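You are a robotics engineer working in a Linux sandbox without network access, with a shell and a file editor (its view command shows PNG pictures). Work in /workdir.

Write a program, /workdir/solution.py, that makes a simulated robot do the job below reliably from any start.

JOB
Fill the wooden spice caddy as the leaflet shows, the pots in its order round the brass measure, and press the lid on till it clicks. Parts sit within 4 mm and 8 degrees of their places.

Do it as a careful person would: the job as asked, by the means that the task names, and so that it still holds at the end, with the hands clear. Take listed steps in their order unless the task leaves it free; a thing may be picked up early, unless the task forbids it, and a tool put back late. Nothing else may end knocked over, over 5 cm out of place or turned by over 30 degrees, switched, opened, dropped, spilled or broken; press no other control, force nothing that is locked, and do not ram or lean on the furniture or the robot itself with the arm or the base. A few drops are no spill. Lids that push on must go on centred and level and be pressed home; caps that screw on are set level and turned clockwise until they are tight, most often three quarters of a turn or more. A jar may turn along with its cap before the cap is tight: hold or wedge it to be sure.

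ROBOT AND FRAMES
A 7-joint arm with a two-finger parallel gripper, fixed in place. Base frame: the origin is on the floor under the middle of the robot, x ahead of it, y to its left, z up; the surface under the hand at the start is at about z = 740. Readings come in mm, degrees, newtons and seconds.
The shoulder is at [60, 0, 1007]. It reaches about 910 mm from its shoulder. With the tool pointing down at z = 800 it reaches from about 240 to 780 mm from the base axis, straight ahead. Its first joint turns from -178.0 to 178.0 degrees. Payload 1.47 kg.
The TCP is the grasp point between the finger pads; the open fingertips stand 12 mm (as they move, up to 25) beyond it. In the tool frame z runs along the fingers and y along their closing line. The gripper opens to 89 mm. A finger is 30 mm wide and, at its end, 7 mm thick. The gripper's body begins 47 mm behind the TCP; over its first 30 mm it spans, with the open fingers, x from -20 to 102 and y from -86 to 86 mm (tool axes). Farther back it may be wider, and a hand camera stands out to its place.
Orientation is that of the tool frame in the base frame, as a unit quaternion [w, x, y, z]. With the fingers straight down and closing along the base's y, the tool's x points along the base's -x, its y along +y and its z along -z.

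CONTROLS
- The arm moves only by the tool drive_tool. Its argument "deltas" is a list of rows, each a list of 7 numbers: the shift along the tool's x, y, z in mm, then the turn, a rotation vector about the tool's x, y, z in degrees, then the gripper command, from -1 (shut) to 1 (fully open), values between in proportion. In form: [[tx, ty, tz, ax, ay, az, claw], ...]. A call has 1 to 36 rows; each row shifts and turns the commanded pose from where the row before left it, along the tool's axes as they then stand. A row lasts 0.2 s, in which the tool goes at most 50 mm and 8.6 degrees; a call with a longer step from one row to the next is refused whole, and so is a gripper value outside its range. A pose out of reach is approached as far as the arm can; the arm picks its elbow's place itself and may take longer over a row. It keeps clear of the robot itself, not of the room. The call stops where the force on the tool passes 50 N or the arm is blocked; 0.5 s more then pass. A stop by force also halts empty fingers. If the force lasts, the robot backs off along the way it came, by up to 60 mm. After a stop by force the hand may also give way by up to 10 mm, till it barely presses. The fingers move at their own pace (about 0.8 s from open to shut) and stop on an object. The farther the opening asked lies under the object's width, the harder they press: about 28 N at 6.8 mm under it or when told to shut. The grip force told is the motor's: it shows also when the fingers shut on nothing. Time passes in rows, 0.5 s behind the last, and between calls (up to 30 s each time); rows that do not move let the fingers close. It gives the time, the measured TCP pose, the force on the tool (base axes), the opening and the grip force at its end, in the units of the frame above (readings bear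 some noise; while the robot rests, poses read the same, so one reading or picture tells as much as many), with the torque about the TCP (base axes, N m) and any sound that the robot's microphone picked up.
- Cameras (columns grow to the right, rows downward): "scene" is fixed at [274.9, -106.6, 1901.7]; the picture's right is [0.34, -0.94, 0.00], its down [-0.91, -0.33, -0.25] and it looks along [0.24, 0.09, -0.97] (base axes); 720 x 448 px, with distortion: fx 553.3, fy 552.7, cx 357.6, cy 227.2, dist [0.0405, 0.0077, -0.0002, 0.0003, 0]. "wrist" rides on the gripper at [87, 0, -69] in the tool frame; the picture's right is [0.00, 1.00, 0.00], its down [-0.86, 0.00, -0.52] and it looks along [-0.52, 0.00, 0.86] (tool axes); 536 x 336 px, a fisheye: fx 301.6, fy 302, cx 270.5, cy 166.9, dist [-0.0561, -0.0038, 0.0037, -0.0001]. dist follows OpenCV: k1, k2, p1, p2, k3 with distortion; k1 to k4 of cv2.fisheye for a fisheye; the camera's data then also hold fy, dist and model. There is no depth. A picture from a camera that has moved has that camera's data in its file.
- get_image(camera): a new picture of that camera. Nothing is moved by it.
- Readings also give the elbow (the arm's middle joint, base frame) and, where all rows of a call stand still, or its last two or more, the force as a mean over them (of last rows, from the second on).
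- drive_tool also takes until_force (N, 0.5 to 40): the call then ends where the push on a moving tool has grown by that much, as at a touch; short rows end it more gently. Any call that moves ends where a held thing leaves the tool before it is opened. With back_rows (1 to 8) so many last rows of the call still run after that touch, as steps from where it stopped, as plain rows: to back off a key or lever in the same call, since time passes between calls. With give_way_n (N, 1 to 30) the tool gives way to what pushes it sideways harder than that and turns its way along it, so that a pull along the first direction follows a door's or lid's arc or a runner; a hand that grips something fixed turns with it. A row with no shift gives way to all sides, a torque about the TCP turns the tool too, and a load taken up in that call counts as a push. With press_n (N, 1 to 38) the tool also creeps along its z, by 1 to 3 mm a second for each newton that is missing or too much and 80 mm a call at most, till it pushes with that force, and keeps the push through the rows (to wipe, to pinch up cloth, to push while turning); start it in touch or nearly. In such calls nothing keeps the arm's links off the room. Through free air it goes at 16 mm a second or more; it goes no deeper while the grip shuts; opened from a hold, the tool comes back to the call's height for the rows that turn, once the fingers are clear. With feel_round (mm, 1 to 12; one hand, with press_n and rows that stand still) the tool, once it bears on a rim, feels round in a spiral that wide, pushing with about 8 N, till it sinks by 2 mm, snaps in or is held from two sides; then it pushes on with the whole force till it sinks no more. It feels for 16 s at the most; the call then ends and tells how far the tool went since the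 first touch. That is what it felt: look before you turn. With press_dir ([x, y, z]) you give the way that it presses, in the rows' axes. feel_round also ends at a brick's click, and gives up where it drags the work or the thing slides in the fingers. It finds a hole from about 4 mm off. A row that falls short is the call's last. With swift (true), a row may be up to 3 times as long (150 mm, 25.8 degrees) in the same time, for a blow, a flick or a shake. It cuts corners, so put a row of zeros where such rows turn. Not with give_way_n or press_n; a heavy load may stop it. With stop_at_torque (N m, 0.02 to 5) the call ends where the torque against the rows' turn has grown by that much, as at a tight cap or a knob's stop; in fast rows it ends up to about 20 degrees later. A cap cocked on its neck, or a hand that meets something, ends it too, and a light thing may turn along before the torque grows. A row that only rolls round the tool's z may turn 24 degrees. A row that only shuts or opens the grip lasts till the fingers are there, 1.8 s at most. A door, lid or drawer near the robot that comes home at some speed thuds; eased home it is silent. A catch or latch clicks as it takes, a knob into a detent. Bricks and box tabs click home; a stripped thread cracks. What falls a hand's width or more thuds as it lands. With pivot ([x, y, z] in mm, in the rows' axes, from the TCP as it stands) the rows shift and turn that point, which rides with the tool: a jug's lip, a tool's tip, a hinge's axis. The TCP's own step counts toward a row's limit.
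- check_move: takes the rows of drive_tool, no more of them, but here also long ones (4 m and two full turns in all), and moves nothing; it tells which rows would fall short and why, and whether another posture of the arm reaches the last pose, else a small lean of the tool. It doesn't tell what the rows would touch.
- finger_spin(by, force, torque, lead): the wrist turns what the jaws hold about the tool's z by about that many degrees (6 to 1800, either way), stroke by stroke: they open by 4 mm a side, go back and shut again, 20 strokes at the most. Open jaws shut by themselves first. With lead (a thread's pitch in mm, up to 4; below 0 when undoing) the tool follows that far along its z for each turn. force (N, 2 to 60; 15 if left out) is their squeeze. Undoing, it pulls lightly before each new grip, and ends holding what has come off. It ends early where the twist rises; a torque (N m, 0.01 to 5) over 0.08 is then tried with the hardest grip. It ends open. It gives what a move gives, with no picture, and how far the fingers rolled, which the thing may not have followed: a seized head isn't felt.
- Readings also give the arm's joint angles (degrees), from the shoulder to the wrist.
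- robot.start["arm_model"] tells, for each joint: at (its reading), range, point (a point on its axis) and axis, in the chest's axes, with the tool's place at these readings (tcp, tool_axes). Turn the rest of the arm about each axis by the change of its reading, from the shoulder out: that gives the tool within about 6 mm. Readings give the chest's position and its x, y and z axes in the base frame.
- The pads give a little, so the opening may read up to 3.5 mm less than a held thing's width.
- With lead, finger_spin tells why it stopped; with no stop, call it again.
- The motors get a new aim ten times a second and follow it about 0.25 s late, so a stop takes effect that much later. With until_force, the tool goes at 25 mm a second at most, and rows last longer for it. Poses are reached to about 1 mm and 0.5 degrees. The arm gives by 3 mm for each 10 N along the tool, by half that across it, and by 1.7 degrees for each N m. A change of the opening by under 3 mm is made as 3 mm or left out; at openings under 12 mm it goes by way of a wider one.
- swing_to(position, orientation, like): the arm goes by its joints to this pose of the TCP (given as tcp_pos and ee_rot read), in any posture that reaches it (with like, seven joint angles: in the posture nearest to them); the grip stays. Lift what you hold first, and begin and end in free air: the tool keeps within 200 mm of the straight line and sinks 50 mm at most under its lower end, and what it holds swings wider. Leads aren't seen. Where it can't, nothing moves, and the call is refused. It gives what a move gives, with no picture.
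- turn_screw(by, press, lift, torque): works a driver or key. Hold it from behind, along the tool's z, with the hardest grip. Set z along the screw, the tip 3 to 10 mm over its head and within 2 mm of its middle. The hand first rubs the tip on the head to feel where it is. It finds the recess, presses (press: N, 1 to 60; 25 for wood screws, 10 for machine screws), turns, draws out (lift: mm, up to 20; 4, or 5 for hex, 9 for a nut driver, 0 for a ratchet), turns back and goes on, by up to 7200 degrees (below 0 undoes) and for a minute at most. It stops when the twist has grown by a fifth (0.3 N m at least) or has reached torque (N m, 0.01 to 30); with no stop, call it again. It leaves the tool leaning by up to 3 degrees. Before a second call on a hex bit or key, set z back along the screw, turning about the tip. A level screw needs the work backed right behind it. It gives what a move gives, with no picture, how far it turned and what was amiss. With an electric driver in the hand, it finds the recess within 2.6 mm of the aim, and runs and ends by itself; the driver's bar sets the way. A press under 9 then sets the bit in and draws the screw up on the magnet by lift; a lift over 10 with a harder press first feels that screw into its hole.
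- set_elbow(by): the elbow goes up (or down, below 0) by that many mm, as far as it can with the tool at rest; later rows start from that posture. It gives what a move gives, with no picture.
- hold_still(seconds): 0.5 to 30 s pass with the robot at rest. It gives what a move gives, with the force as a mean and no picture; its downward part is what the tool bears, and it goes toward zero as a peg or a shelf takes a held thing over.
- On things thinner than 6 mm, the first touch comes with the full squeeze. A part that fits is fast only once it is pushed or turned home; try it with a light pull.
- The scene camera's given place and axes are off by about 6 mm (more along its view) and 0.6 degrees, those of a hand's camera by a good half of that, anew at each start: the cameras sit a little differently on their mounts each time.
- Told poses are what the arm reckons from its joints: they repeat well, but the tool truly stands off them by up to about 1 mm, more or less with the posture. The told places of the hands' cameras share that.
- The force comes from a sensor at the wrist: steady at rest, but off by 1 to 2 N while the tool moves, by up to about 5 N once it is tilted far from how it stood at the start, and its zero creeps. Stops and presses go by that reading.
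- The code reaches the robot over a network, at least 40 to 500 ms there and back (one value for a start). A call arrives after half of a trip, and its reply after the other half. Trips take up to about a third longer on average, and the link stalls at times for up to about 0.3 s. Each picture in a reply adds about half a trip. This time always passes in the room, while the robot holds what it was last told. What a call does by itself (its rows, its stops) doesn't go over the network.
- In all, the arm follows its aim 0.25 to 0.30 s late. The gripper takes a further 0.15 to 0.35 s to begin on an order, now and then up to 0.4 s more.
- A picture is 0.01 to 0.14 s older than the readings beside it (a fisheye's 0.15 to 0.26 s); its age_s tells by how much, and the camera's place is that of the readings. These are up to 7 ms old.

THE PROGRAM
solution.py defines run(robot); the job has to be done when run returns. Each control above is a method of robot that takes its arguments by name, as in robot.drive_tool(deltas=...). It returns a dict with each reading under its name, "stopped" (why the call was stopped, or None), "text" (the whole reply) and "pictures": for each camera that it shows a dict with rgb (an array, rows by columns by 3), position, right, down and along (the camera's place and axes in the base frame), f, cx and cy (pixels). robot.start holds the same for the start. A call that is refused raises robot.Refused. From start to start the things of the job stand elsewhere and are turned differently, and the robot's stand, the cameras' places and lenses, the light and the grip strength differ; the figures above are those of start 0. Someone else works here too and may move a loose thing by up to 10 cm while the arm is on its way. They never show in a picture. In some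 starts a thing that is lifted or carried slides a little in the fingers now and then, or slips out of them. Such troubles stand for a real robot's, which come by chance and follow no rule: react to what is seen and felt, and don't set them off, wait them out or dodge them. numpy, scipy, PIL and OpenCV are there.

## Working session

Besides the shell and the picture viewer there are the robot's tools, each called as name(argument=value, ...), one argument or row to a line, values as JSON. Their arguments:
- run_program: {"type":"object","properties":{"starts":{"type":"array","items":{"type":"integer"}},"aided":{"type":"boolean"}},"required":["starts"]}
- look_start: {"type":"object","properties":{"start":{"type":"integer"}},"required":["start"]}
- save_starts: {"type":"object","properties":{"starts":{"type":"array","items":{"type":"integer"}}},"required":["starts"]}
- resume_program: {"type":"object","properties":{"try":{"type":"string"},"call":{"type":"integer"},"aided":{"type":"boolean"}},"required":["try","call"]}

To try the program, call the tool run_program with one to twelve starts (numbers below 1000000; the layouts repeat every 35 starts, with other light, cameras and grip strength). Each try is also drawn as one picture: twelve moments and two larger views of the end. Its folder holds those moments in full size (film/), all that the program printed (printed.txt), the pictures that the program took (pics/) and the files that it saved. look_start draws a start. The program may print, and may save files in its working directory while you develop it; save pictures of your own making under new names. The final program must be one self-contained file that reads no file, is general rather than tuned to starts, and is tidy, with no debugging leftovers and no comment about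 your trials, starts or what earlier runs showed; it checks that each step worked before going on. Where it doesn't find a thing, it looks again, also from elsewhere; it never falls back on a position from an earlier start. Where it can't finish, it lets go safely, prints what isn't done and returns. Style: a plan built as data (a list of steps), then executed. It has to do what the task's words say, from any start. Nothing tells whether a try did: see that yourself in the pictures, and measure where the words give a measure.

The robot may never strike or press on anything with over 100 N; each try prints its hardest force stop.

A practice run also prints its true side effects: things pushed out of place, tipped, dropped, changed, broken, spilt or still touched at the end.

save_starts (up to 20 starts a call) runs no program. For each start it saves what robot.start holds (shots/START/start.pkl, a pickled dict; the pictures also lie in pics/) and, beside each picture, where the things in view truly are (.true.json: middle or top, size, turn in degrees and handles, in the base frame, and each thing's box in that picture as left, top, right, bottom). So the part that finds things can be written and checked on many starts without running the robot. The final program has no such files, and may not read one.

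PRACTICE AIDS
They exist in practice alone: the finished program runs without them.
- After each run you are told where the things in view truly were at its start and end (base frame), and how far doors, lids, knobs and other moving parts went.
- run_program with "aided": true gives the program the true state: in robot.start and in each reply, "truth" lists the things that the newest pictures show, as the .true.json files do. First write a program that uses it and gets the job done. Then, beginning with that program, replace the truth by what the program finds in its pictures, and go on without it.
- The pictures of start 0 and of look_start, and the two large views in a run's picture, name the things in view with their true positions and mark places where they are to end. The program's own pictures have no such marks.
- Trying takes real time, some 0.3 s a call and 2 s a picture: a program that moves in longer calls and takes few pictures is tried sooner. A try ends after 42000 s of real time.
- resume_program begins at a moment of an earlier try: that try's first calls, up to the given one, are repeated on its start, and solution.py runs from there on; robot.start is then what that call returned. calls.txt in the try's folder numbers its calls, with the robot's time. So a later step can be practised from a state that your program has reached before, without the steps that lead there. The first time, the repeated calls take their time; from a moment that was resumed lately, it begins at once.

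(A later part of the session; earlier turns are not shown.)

```bash
cd /workdir; ls; ls dev; wc -l src/*.py; ls runs | tail -30
```

```text
dev
pics
runs
shots
solution.py
src
src_v1
src_v2
src_v3
start0
viz
_sol.py
base.py
build.py
colours.pkl
cs.py
ds.py
e1.py
e2.py
exp.py
fs.py
geo.py
hook.py
lib.py
m2.py
mont.py
off30.npy
ps.py
pv.py
rep.py
rl.py
summ.py
t1.py
t10.py
t11.py
t12.py
t13.py
t14.py
t15.py
t16.py
t17.py
t18.py
t19.py
t2.py
t20.py
t21.py
t22.py
t23.py
t24.py
t25.py
t26.py
t27.py
t28.py
t29.py
t3.py
t4.py
t5.py
t6.py
t7.py
t8.py
t9.py
x5.py
x6.py
x7.py
x8.py
x9.py
  147 src/a_head.py
  542 src/b_see.py
  204 src/c_arm.py
  226 src/d_plan.py
  475 src/e_job.py
 1594 total
018_start23
018_start24
018_start26
018_start28
018_start29
018_start7
019_start0
019_start10
019_start11
019_start12
019_start2
019_start4
019_start5
019_start6
019_start8
019_start9
020_start0
020_start2
020_start4
020_start5
020_start6
020_start8
021_start1
021_start16
021_start19
021_start25
021_start30
021_start32
021_start33
021_start34
```

```bash
cd /workdir; cat src/a_head.py src/b_see.py
```

```text
"""Fill the wooden spice caddy as its leaflet shows and press the lid on.

Lengths are in mm, angles in degrees, forces in newtons, places in the base frame.
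Everything is found with the wrist camera, whose mounting is calibrated on the caddy.
"""
from contextlib import suppress
from copy import copy
from dataclasses import dataclass, replace
from functools import lru_cache
from itertools import chain, product

import cv2
import numpy as np
from scipy.optimize import least_squares, linear_sum_assignment
from scipy.spatial.transform import Rotation

# ---------------------------------------------------------------- the job

# The leaflet's view from above, anticlockwise from the front.
RING = ["yellow", "red", "white", "green", "black", "beige", "brown"]
FILLING = ["measure", *RING]

# ---------------------------------------------------------------- the things

TABLE = 740.0
MOVED_AT_MOST = 130.0
CADDY_RADIUS, CADDY_HEIGHT, HOLE_DEPTH = 109.0, 34.0, 14.0
RING_RADIUS, POT_HOLE, MEASURE_HOLE = 71.7, 24.1, 17.1
LID_RADIUS, LID_WALL = 108.5, 45.0
LEAFLET_WIDTH, LEAFLET_DEPTH, LEAFLET_HEIGHT, LEAFLET_LEAN = 420.0, 193.0, 265.0, 27.0


@dataclass(frozen=True)
class Edge:
    """A circle that borders some faces of a part; a rounded edge seems to lie `bulge` outside its core."""
    radius: float
    depth: float
    faces: tuple
    bulge: float = 0.0


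@dataclass(frozen=True)
class Shape:
    """A round part, how far it sinks onto the caddy, its edges, and those that show once it has fallen."""
    grip_radius: float
    radius: float
    height: float
    overlap: float
    edges: tuple
    base_edges: tuple = ()

    @property
    def rim(self):
        """The same part with only the edges of its top, which nothing hides in the caddy."""
        return replace(self, edges=self.edges[:2])


TOP, WALL, BASE = ("top",), ("wall",), ("base",)
POT = Shape(23.0, 23.0, 42.0, HOLE_DEPTH,
            (Edge(19.6, -0.1, TOP), Edge(22.15, 0.9, TOP + WALL, 0.62), Edge(23.0, 6.1, WALL), Edge(23.0, 25.5, WALL)),
            (Edge(21.3, 42.0, WALL + BASE),))
MEASURE = Shape(16.0, 16.0, 40.0, HOLE_DEPTH,
                (Edge(14.4, -0.3, TOP), Edge(15.6, 0.5, TOP + WALL), Edge(15.7, 37.8, WALL)),
                (Edge(15.0, 39.5, BASE),))
LID = Shape(15.0, LID_RADIUS, 74.0, 7.0, (Edge(105.85, 30.65, TOP, 2.6), Edge(96.2, 29.75, TOP)))
SHAPES = {"measure": MEASURE, "lid": LID, **{name: POT for name in RING}}

# Colours are (lightness, red - green, green - blue) in logarithms, less those of the table.
SPICES = {
    "yellow": (-0.17, 0.12, 0.89),
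    "red": (-0.49, 0.66, -0.04),
    "white": (0.44, -0.13, -0.21),
    "green": (-0.31, -0.32, 0.36),
    "black": (-0.79, -0.05, -0.23),
    "beige": (0.07, -0.02, 0.08),
    "brown": (-0.52, 0.13, 0.03),
}

# ---------------------------------------------------------------- the robot

SHOULDER = np.array([60.0, 0.0, 1007.0])
ARM_LENGTH, WRIST_OFFSET, WRIST_RADIUS, HAND_LENGTH = 648.7, 76.0, 50.0, 246.8
FULL_OPENING = 89.0
CAMERA_PLACE = np.array([87.0, 0.0, -69.0])
CAMERA_LEAN = 31.1
UP = np.array([0.0, 0.0, 1.0])


def title(name):
    return f"the {name} pot" if name in RING else f"the {name}"


def turn(axis, degrees):
    return Rotation.from_euler(axis, degrees, degrees=True).as_matrix()


def spin(vector):
    return Rotation.from_rotvec(np.radians(vector)).as_matrix()


def unit(vectors):
    return vectors / (np.linalg.norm(vectors, axis=-1, keepdims=True) + 1e-9)


def heading(degrees):
    angle = np.radians(degrees)
    return np.stack([np.cos(angle), np.sin(angle), np.zeros_like(angle)], -1)


def bearing(place):
    """The direction in which a place lies from the shoulder."""
    return np.degrees(np.arctan2(place[1] - SHOULDER[1], place[0] - SHOULDER[0]))


def wrap(angle, about=0.0):
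    """The same direction, within half a turn of another."""
    return about + (angle - about + 180) % 360 - 180


def at_height(place, z):
    return np.array([place[0], place[1], z], float)


def apart(a, b):
    return float(np.hypot(a[0] - b[0], a[1] - b[1]))


def fingertip(opening):
    """How far beyond the TCP the fingers end; their linkage swings forward as they shut."""
    return np.sqrt(55.0 ** 2 - (opening / 2 - 9.0) ** 2) - 30.0


def hand_boxes(opening):
    """The hand as boxes (x, y and z spans) in the tool frame; the first eight are the fingers."""
    pad, tip = opening / 2, fingertip(opening)
    finger = [((-15, 15), (pad, pad + 7), (tip - 12, tip)),
              ((-15, 15), (pad, pad + 14), (tip - 38, tip - 12)),
              ((-15, 15), (pad - 2, pad + 22), (-47, tip - 36)),
              ((-8, 8), (pad, 52 + 0.38 * opening), (-95, -42))]
    mirrored = [(x, (-y[1], -y[0]), z) for x, y, z in finger]
    return finger + mirrored + [((-22, 22), (-52, 52), (-90, -47)),
                                ((-37, 37), (-52, 52), (-150, -90)),
                                ((-56, -25), (-18, 18), (-135, -85)),
                                ((78, 112), (-18, 18), (-105, -58)),
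                                ((-50, 50), (-50, 50), (-290, -150))]


# ---------------------------------------------------------------- pictures

class Camera:
    """What is known of the wrist camera: the table's colour in it and its mounting error."""

    def __init__(self):
        self.table = None
        self.mount = np.zeros(6)


class View:
    """One wrist picture, in colours relative to the table, with the fingers masked out."""

    def __init__(self, picture, camera, opening):
        self.lens, self.camera = picture, camera
        left, _, right = np.linalg.svd(np.array([picture[k] for k in ("right", "down", "along")]).T)
        self.axes, self.place = left @ right, np.array(picture["position"], float)
        self.tool_axes = self.axes @ (turn("y", -CAMERA_LEAN) @ turn("z", 90)).T
        self.tcp = self.place - self.tool_axes @ CAMERA_PLACE
        self.free = np.zeros(picture["rgb"].shape[:2], np.uint8)
        self.free[3:-3, 3:-3] = 1
        margin = 1.0 if camera.mount.any() else 5.0
        for box in hand_boxes(opening)[:8]:
            corners = np.array(list(product(*[(low - margin, high + margin) for low, high in box])))
            self.paint(self.free, self.tcp + corners @ self.tool_axes.T, 0)
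        self.colour, self.field = self.relative_colours(picture["rgb"]), None

    def relative_colours(self, rgb):
        red, green, blue = cv2.split(np.log(rgb.astype(np.float32) + 8))
        colour = np.dstack([(red + green + blue) / 3, red - green, green - blue])
        if self.camera.table is None:
            self.camera.table = np.median(colour[self.free > 0][:, 1:], axis=0)
        colour[..., 1:] -= self.camera.table
        table = np.exp(-((colour[..., 1:] / 0.05) ** 2).sum(-1)) * self.free + 1e-3
        level = cv2.GaussianBlur(table * colour[..., 0], (0, 0), 30) / cv2.GaussianBlur(table, (0, 0), 30)
        colour[..., 0] -= level
        return colour

    @property
    def edge_field(self):
        """Each pixel's edge direction as (cos, sin) of its doubled angle, longest on sharp edges."""
        if self.field is None:
            dy, dx = np.gradient(cv2.GaussianBlur(self.colour * np.float32([1, 2, 2]), (0, 0), 0.8), axis=(0, 1))
            xx, yy, xy = (dx * dx).sum(-1), (dy * dy).sum(-1), (dx * dy).sum(-1)
            scale = self.free / (0.5 * (xx + yy) + cv2.GaussianBlur(xx + yy, (0, 0), 2.0) + 0.03 ** 2)
            self.field = np.dstack([(xx - yy) * scale, 2 * xy * scale]).astype(np.float32)
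        return self.field

    def paint(self, mask, points, value):
        cv2.fillConvexPoly(mask, cv2.convexHull(self.pixels(points).round().astype(np.int32)), value)

    def without(self, bodies):
        """The same view with some convex bodies, each given by points, masked out."""
        view = copy(self)
        view.free, view.field = self.free.copy(), None
        for points in bodies:
            view.paint(view.free, points, 0)
        return view

    def pixels(self, points, mount=None):
        mount = self.camera.mount if mount is None else mount
        local = ((points - self.place) @ self.axes - mount[:3]) @ spin(mount[3:])
        across = np.hypot(local[..., 0], local[..., 1]) + 1e-9
        angle = np.minimum(np.arctan2(across, local[..., 2]), 1.4)
        scale = angle * np.polyval([*self.lens["dist"][::-1], 1.0], angle ** 2) / across
        focus, middle = (self.lens["f"], self.lens["fy"]), (self.lens["cx"], self.lens["cy"])
        return local[..., :2] * scale[..., None] * focus + middle

    def sample(self, pixels):
        """The colours at a two-dimensional array of pixels, and which of them can be seen."""
        pixels = pixels.astype(np.float32)
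        return (cv2.remap(self.colour, pixels, None, cv2.INTER_CUBIC, borderMode=cv2.BORDER_REPLICATE),
                cv2.remap(self.free, pixels, None, cv2.INTER_NEAREST) > 0)

    def colours(self, points):
        return self.sample(self.pixels(points))

    def shows(self, place):
        return self.colours(circle(place, 20.0)[None, :, 0])[1].mean() > 0.7


class Grid:
    """A level patch of the room on which pictures are laid out flat."""

    def __init__(self, middle, half_x, half_y, step):
        self.step = step
        self.points = np.stack(np.meshgrid(middle[0] + np.arange(-half_x, half_x + step, step),
                                           middle[1] + np.arange(-half_y, half_y + step, step),
                                           [0.0], indexing="ij"), -1)[:, :, 0]

    def cell(self, place):
        return tuple(np.round((place[:2] - self.points[0, 0, :2]) / self.step).astype(int))

    def beyond(self, place, radius):
        return np.linalg.norm(self.points[..., :2] - place[:2], axis=-1) > radius

    def flat(self, view, z):
        return view.colours(self.points + z * UP)

    def band(self, inner, outer):
        """A ring-shaped kernel that sums to one, and the direction of each of its cells."""
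        cells = int(outer / self.step) + 1
        x, y = np.mgrid[-cells:cells + 1, -cells:cells + 1] * self.step
        radius = np.hypot(x, y)
        kernel = np.clip(np.minimum(radius - inner, outer - radius) / self.step + 0.5, 0, 1)
        return kernel / kernel.sum(), np.arctan2(y, x)

    def mean(self, values, inner, outer):
        return convolve(values, self.band(inner, outer)[0])

    def roundness(self, views, z, inner, outer):
        """From 0 to 1: how well edges run round each cell between two radii, in all views."""
        kernel, angle = self.band(inner, outer)
        total, weight = 0.0, 0.25
        for view in views:
            colour, seen = self.flat(view, z)
            colour = cv2.GaussianBlur(colour * np.float32([1, 2, 2]), (0, 0), 0.8)
            dx, dy = np.gradient(colour, self.step, axis=(0, 1))
            xx, yy, xy = (dx * dx).sum(-1), (dy * dy).sum(-1), (dx * dy).sum(-1)
            scale = seen / (xx + yy + 0.03 ** 2)
            total = (total + convolve((xx - yy) * scale, kernel * np.cos(2 * angle))
                     + convolve(2 * xy * scale, kernel * np.sin(2 * angle)))
            weight = weight + convolve(seen, kernel)
        return total / weight

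    def share(self, views, z, test):
        """From 0 to 1: in how many of the views that see a cell its colour passes a test."""
        flats = [self.flat(view, z) for view in views]
        return sum(test(colour) * seen for colour, seen in flats) / (sum(seen for _, seen in flats) + 0.01)

    def peaks(self, score, least, spacing, most):
        score, found = score.copy(), []
        while len(found) < most and score.max() > least:
            place = self.points[np.unravel_index(score.argmax(), score.shape)]
            found.append((place, float(score.max())))
            score[~self.beyond(place, spacing)] = -np.inf
        return found


def convolve(values, kernel):
    return cv2.filter2D(values.astype(np.float32), -1, kernel.astype(np.float32),
                        borderType=cv2.BORDER_CONSTANT)


def crests(values):
    """The values at their local maxima, and zero elsewhere."""
    return values * (values >= cv2.dilate(values, np.ones((7, 7))))


def is_table(colour):
    return (abs(colour[..., 1]) < 0.06) & (abs(colour[..., 2]) < 0.11) & (abs(colour[..., 0]) < 0.4)


def is_walnut(colour):
    redness = colour[..., 1] - 0.6 * colour[..., 2]
    return (redness > 0.09) & (redness < 0.5) & (colour[..., 0] < 0.1)


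def is_brass(colour):
    return (colour[..., 2] > 0.3) & (colour[..., 1] > -0.08) & (colour[..., 1] < 0.7 * colour[..., 2])


def is_paper(colour):
    return (colour[..., 2] < -0.1) & (colour[..., 1] < -0.04) & (colour[..., 0] > -0.25)


# ---------------------------------------------------------------- fitting circles to edges

def circle(middle, radius, axes=np.eye(3), count=72):
    """A circle as an outline: its points and their tangents, stacked."""
    outward = heading(np.arange(count) * 360.0 / count) @ axes.T
    return np.stack([middle + radius * outward, np.cross(axes[:, 2], outward)], 1)


def cylinder(top, radius, bottom):
    """Points round both ends of an upright cylinder."""
    return np.concatenate([circle(middle, radius)[:, 0] for middle in (top, at_height(top, bottom))])


def outline_of(view, shape, top, axes=np.eye(3)):
    """The edges of a part as one view sees them; points that face away get no tangent."""
    axis, lines = axes[:, 2], []
    for edge in shape.edges:
        line = circle(top - edge.depth * axis, edge.radius, axes, 144 if edge.radius > 50 else 72)
        points, tangents = line[:, 0], line[:, 1]
        sight = unit(view.place - points)
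        facing = {"top": sight @ axis, "wall": (sight * np.cross(tangents, axis)).sum(1), "base": -sight @ axis}
        shown = np.max([facing[face] for face in edge.faces], axis=0) > 0.18
        lines.append(np.stack([points + edge.bulge * unit(np.cross(tangents, sight)), tangents * shown[:, None]], 1))
    return np.concatenate(lines)


def pixel_normals(view, outline, mount=None):
    """The pixels of an outline, and the unit vectors across it."""
    here = view.pixels(outline[:, 0], mount)
    along = view.pixels(outline[:, 0] + 0.1 * outline[:, 1], mount) - here
    return here, unit(along[:, ::-1] * [1, -1])


def edge_scores(view, outline, shifts, mount=None):
    """For each shift of an outline, how well it runs along edges in a view."""
    shown = outline[:, 1].any(1)
    if not shown.any():
        return np.zeros(len(shifts))
    outline = outline[shown]
    across, down = pixel_normals(view, outline, mount)[1].T
    pixels = view.pixels(outline[:, 0] + shifts[:, None], mount).astype(np.float32)
    field = cv2.remap(view.edge_field, pixels, None, cv2.INTER_LINEAR)
    return (field[..., 0] * (across ** 2 - down ** 2) + field[..., 1] * 2 * across * down).mean(1)


def agreement(view, outline, mount=None):
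    """From 0 to 1: how well as much of an outline as can be seen runs along edges."""
    shown = outline[:, 1].any(1)
    seen = shown & view.sample(view.pixels(outline[None, :, 0], mount))[1][0]
< truncated lines 363-398 >
...dex)) for index, view in enumerate(views)]
        numbers = least_squares(cost, numbers, x_scale="jac", max_nfev=12, args=(edges, max(0.4, 0.3 * reach))).x
    return numbers, np.mean([agreement(view, *model(numbers, index)) for index, view in enumerate(views)])


# ---------------------------------------------------------------- finding the things

@dataclass(frozen=True)
class Caddy:
    """The middle of the caddy's top face and the direction of its first hole."""
    top: np.ndarray
    angle: float

    def hole(self, name):
        if name not in RING:
            return self.top
        return self.top + RING_RADIUS * heading(self.angle + RING.index(name) * 360.0 / len(RING))

    def seat(self, name):
        """The top of a part when it is home."""
        return self.hole(name) + (SHAPES[name].height - SHAPES[name].overlap) * UP

    def outline(self, holes=FILLING):
        return np.reshape([circle(self.hole(name), POT_HOLE if name in RING else MEASURE_HOLE, count=48)
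                           for name in holes], (-1, 2, 3))

    def emptiness(self, views, shape, place):
        """How well some views show an empty hole of a part's size at a place."""
        holes = [name for name in FILLING if SHAPES[name] is shape and apart(self.hole(name), place) < 20]
        return np.mean([agreement(view, self.outline(holes)) for view in views]) if holes else 0.0


def find_caddy(views, grid, angle=180.0, seated=()):
    """The caddy, roughly, with its first hole near a direction; None if it isn't seen."""
    z = TABLE + CADDY_HEIGHT
    wood = grid.share(views, z, is_walnut)
    disc = np.clip(grid.mean(wood, 0, 105) - 0.5 * grid.mean(wood, 125, 140), 0, 0.3) / 0.3
    empty = grid.roundness(views, z, POT_HOLE - 2.5, POT_HOLE + 2.5)
    full = grid.roundness(views, z + POT.height - HOLE_DEPTH, 18.5, 24.0) if seated else None
    best = (0.2, None)
    most = 180.0 if 0 < len(set(seated) & set(RING)) < len(RING) else 24.0
    for trial in angle + np.arange(-most, most + 1, 2.0):
        shifts = np.round([Caddy(np.zeros(3), trial).hole(name)[:2] / grid.step for name in RING]).astype(int)
        score = disc * np.mean([np.roll(full if name in seated else empty, -shift, (0, 1))
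                                for name, shift in zip(RING, shifts)], axis=0)
        for place, value in grid.peaks(score, best[0], 1, 1):
            best = (value, Caddy(place + z * UP, trial))
    return best[1]


def calibrate(views, caddy):
    """Fit the caddy and the camera's mounting error together to views from several sides."""
    def model(numbers, index):
        wobble = numbers[10 + 6 * index:16 + 6 * index]
        return Caddy(numbers[:3], numbers[3]).outline(), numbers[4:10] + wobble

    guess = np.r_[caddy.top, caddy.angle, np.zeros(6 + 6 * len(views))]
    spread = np.r_[20, 20, 0.7, 10, [3] * 3, [0.3] * 3, ([0.3] * 3 + [0.06] * 3) * len(views)]
    numbers, support = fit_edges(views, model, guess, spread, (9, 5, 2.5, 1.5))
    return Caddy(numbers[:3], numbers[3]), numbers[4:10], support


def find_leaflets(views, grid):
    """For each leaflet on the table, the middle of its foot and the way it leans back."""
    paper = grid.share(views, TABLE, is_paper)
    table = grid.share(views, TABLE, is_table)
    cells = int((LEAFLET_WIDTH / 2 + 40) / grid.step)
    x, y = np.mgrid[-cells:cells + 1, -cells:cells + 1] * grid.step
    angles, scores = np.arange(-20.0, 21.0, 2.0), []
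    for angle in angles:
        back, side = np.tensordot(turn("z", -angle)[:2, :2], [x, y], 1)
        within = abs(side) < LEAFLET_WIDTH / 2
        foot, before = within & (back > 0) & (back < 10), within & (back < 0) & (back > -10)
        beside = ~within & (abs(side) < LEAFLET_WIDTH / 2 + 30) & (back > 0) & (back < 10)
        step = foot / foot.sum() - before / before.sum()
        score = convolve(paper, step - 0.5 * beside / beside.sum()) - 0.2 * convolve(table, step)
        scores.append(score * (convolve(table, before / before.sum()) > 0.2))
    best = angles[np.argmax(scores, axis=0)]
    return [(place + TABLE * UP, float(best[grid.cell(place)]))
            for place, _ in grid.peaks(np.max(scores, axis=0), 0.5, LEAFLET_WIDTH, 3)]


def spice_misfit(view, top, axes=np.eye(3)):
    """How unlike each spice the window of a pot looks (0 to 9), or None where it is hidden."""
    disc = np.array([circle(top, radius, axes, 24)[:, 0] for radius in (4, 8, 11, 14, 16)])
    colour, seen = view.colours(disc)
    if seen.mean() < 0.6:
        return None
    gaps = colour[..., None, :] - list(SPICES.values())
    gaps[..., 0] /= np.where(gaps[..., 0] < 0, 2.2, 1.0)
    misfit = np.minimum(((gaps / [0.2, 0.07, 0.12]) ** 2).sum(-1), 9)
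    bead, _ = view.colours(circle(top, 21.0, axes)[None, :, 0])
    if np.median(bead[0, :, 0]) > 0.2:
        glare = colour[..., 0] > 0.25
        misfit[glare] = [1.5 if name == "white" else 3.0 for name in SPICES]
    return dict(zip(SPICES, misfit[seen].mean(0)))


def wrong_spice(name, view, top):
    """Whether a pot's window clearly shows another spice than the one named."""
    misfit = spice_misfit(view, top) if name in RING else None
    LOG('spice', name, misfit)
    return bool(misfit) and misfit[name] > min(misfit.values()) + 2


def find_pots(views, grid, clear, expected):
    """The tops of the pots seen in the clear part of a grid; `expected` maps names to places or None."""
    z = TABLE + POT.height
    score = grid.roundness(views, z, 18.5, 24.0) - np.maximum(grid.roundness(views, z, 3.0, 9.0), 0)
    tops, costs = [], []
    for place, value in grid.peaks(score * clear, 0.25, 40, 25):
        misfits = [misfit for misfit in (spice_misfit(view, place + z * UP) for view in views) if misfit]
        if misfits:
            tops.append(place + z * UP)
            costs.append([np.median([misfit[name] for misfit in misfits]) + 10 * max(0.0, 0.55 - value)
                          + surprise(place, known) for name, known in expected.items()])
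    if not tops or not expected:
        return {}
    costs = np.minimum(costs, 4.0)
    return {list(expected)[j]: tops[i] for i, j in zip(*linear_sum_assignment(costs)) if costs[i, j] < 4.0}


def surprise(place, known):
    """What it costs to take a thing at a place for the one last seen at another."""
    if known is None:
        return 0.0
    return -1.5 if apart(place, known) < 10 else 0.0 if apart(place, known) < MOVED_AT_MOST else np.inf


def find_measure(views, grid, clear):
    z = TABLE + MEASURE.height
    brass = grid.share(views, z, is_brass)
    dark = grid.share(views, z, lambda colour: colour[..., 0] < -0.4)
    blob = grid.mean(np.maximum(brass, 0.6 * dark), 0, 14) - grid.mean(brass, 18, 21)
    score = blob * np.minimum(grid.mean(brass, 0, 19), 0.3) / 0.3 * grid.roundness(views, z, 13.5, 17.0)
    return next((place + z * UP for place, _ in grid.peaks(score * clear, 0.08, 1, 1)), None)


def find_lid(views, grid, clear):
    z = TABLE + LID_WALL
    wood = grid.share(views, z, is_walnut)
    score = (grid.mean(wood, 98, 107) - 0.5 * grid.mean(wood, 35, 65)) * grid.roundness(views, z, 95, 110)
    return next((place + (TABLE + LID.height) * UP for place, _ in grid.peaks(score * clear, 0.12, 1, 1)), None)


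def lattice(directions, spans, steps):
    """Shifts that fill a box whose sides run along some directions."""
    ticks = [step * np.arange(-round(span / step), round(span / step) + 1) for span, step in zip(spans, steps)]
    return np.array(list(product(*ticks))) @ np.array(directions)


def fit_standing(view, shape, top, span=4.0):
    """Refine the place of an upright part; also tells how well its edges fit."""
    shifts = lattice(np.eye(3)[:2], (span, span), (0.4, 0.4))
    top = top + shifts[edge_scores(view, outline_of(view, shape, top), shifts).argmax()]
    return fit_edges([view], lambda numbers, _: (outline_of(view, shape, numbers), None),
                     top, np.array([2, 2, 0.1]), (0.8, 0.5))


def fit_held(view, shape, top, lean, span=8.0):
    """Find a held part near a place and a lean about the fingers' closing line."""
    closing = view.tool_axes[:, 1]
    sight = unit(top - view.place)
    shifts = lattice([sight, np.cross(sight, closing), closing], (span, span, 0.6), (1.5, 0.5, 0.6))
    unlikely = abs(shifts) @ [0.012, 0.012, 0.002]

    def model(numbers, _):
        return outline_of(view, shape, numbers[:3], spin(numbers[3] * closing)), None

    options = []
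    for angle in lean + np.arange(-1.5 * span, 1.5 * span + 1, 1.5 if shape is LID else 3.0):
        scores = edge_scores(view, model(np.r_[top, angle], 0)[0], shifts) - unlikely - 0.002 * abs(angle - lean)
        options.append((scores.max(), *(top + shifts[scores.argmax()]), angle))
    numbers, support = fit_edges([view], model, np.array(max(options)[1:]), np.array([2, 2, 2, 3]), (0.8, 0.5, 0.5))
    return numbers[:3], numbers[3], support


def fit_caddy(view, caddy, seated):
    """Refine the caddy's place on its empty holes and on the rims of the parts in the others."""
    empty = [name for name in FILLING if name not in seated]
    rims = {name: SHAPES[name].rim for name in FILLING if name in seated}
    covered = np.zeros_like(view.free)
    for name in rims:
        view.paint(covered, cylinder(caddy.seat(name), SHAPES[name].radius + 1, caddy.top[2]), 1)
    column, row = view.pixels(caddy.outline(empty)[:, 0]).round().astype(int).T
    shown = covered[row.clip(0, len(covered) - 1), column.clip(0, covered.shape[1] - 1)] == 0

    def model(numbers, _):
        trial = Caddy(numbers[:3], numbers[3])
        parts = [outline_of(view, shape, trial.seat(name) + [*play, 0.0])
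                 for (name, shape), play in zip(rims.items(), numbers[4:].reshape(-1, 2))]
        return np.concatenate([trial.outline(empty)[shown], *parts]), None

    guess = np.r_[caddy.top, caddy.angle, np.zeros(2 * len(rims))]
    shifts = lattice(np.eye(3)[:2], (6, 6), (0.5, 0.5))
    guess[:3] += shifts[edge_scores(view, model(guess, 0)[0], shifts).argmax()]
    spread = np.r_[2, 2, 0.1, 0.5, [0.4] * 2 * len(rims)]
    numbers, support = fit_edges([view], model, guess, spread, (1.5, 0.9))
    return Caddy(numbers[:3], numbers[3]), support


# ---------------------------------------------------------------- parts that may have fallen

@dataclass(frozen=True)
class Rest:
    """How a part rests: its top leans toward yaw, by 90 degrees if it lies on its side."""
    middle: np.ndarray
    yaw: float
    lean: float

    @property
    def axes(self):
        return turn("z", self.yaw) @ turn("y", self.lean)

    def pointing(self, axis):
        return replace(self, yaw=np.degrees(np.arctan2(axis[1], axis[0])),
                       lean=np.degrees(np.arctan2(np.hypot(axis[0], axis[1]), axis[2])))

    def stands(self, shape):
        """Whether the part is upright on the table."""
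        return self.lean < 4 and self.middle[2] < TABLE + shape.height / 2 + 8

    def outline(self, view, shape):
        """All edges of a part that rests so, and both flanks of a plain wall."""
        axis = self.axes[:, 2]
        whole = replace(shape, edges=shape.edges + shape.base_edges)
        edges = outline_of(view, whole, self.middle + shape.height / 2 * axis, self.axes)
        aside = np.cross(axis, unit(view.place - self.middle))
        if shape is LID or np.linalg.norm(aside) < 0.35:
            axis = np.zeros(3)
        flanks = [(self.middle + along * shape.height * axis + side * shape.radius * unit(aside), axis)
                  for side, along in product((-1, 1), np.linspace(-0.45, 0.45, 16))]
        return np.concatenate([edges, flanks])

    def best_shifted(self, views, shape, shifts, every=1):
        """This rest, shifted to where its outline runs best along edges, and its score there."""
        scores = np.mean([edge_scores(view, self.outline(view, shape)[::every], shifts) for view in views], axis=0)
        return replace(self, middle=self.middle + shifts[scores.argmax()]), scores.max()

    def fitted(self, views, shape, reaches):
        """This rest with its place and lean adjusted to the edges, and how well they agree."""
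        def adjusted(numbers):
            return replace(self, middle=numbers[:3]).pointing(self.axes @ spin([*numbers[3:], 0])[:, 2])

        numbers, support = fit_edges(views, lambda trial, i: (adjusted(trial).outline(views[i], shape), None),
                                     np.r_[self.middle, 0, 0], np.array([4, 4, 4, 8, 8]), reaches)
        return adjusted(numbers), support

    def cup_evidence(self, view):
        """From -1 to 1: whether the measure's deep red inside shows at this top, or at the other end."""
        axis = self.axes[:, 2]
        facing = unit(view.place - self.middle) @ axis
        end = self.middle + np.sign(facing) * MEASURE.height / 2 * axis
        colour, seen = view.colours(np.array([circle(end, radius, self.axes, 24)[:, 0] for radius in (4, 8, 11)]))
        if not 0.35 < abs(facing) < 0.9 or seen.mean() < 0.6:
            return 0.0
        return np.sign(facing) * np.clip((np.median(colour[seen] @ [0, 1, -0.15]) - 0.22) / 0.1, -1, 1)


def nearest_views(views, place):
    views = sorted(views, key=lambda view: (not view.shows(place), apart(view.place, place)))
    return [view for view in views[:3] if view.shows(place)] or views[:1]


def find_on_table(views, shape, place, span):
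    """The likeliest way in which a pot or the measure stands or lies near a place, and how well that fits."""
    views, options = nearest_views(views, place), []
    shifts = lattice(np.eye(3)[:2], (span, span), (span / 7, span / 7))
    for yaw, lean in [(0, 0), (0, 180), *product(range(0, 360, 6), [90])]:
        middle = at_height(place, TABLE + (shape.radius if lean == 90 else shape.height / 2))
        rest, score = Rest(middle, yaw, lean).best_shifted(views, shape, shifts)
        evidence = sum(rest.cup_evidence(view) for view in views) if shape is MEASURE else 0.0
        options.append((rest, score * (1 + 0.12 * (lean == 0) + 0.25 * np.clip(evidence, -1, 1))))
    return best_fit(options)


def find_askew(views, shape, place, span):
    """The likeliest rest, at any lean, of a part that may have come down on the caddy, and how well that fits."""
    views, options = nearest_views(views, place), []
    step, most, every, reaches = (6, 24, 4, (5, 2.5, 1.2)) if shape is LID else (15, 180, 2, (2.5, 1.2))
    shifts = lattice(np.eye(3), (span, span, min(span, shape.height / 4)), [min(span / 2, every + 2)] * 3)
    for lean in range(0, most + 1, step):
        for yaw in np.linspace(0, 360, max(1, round(360 * np.sin(np.radians(lean)) / step)), endpoint=False):
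            options.append(Rest(place, yaw, lean).best_shifted(views, shape, shifts, every))
    options.sort(key=lambda option: -option[1])
    return best_fit(rest.fitted(views, shape, reaches) for rest, _ in options[:5])


def best_fit(fits):
    return max(fits, key=lambda fit: fit[1])
```

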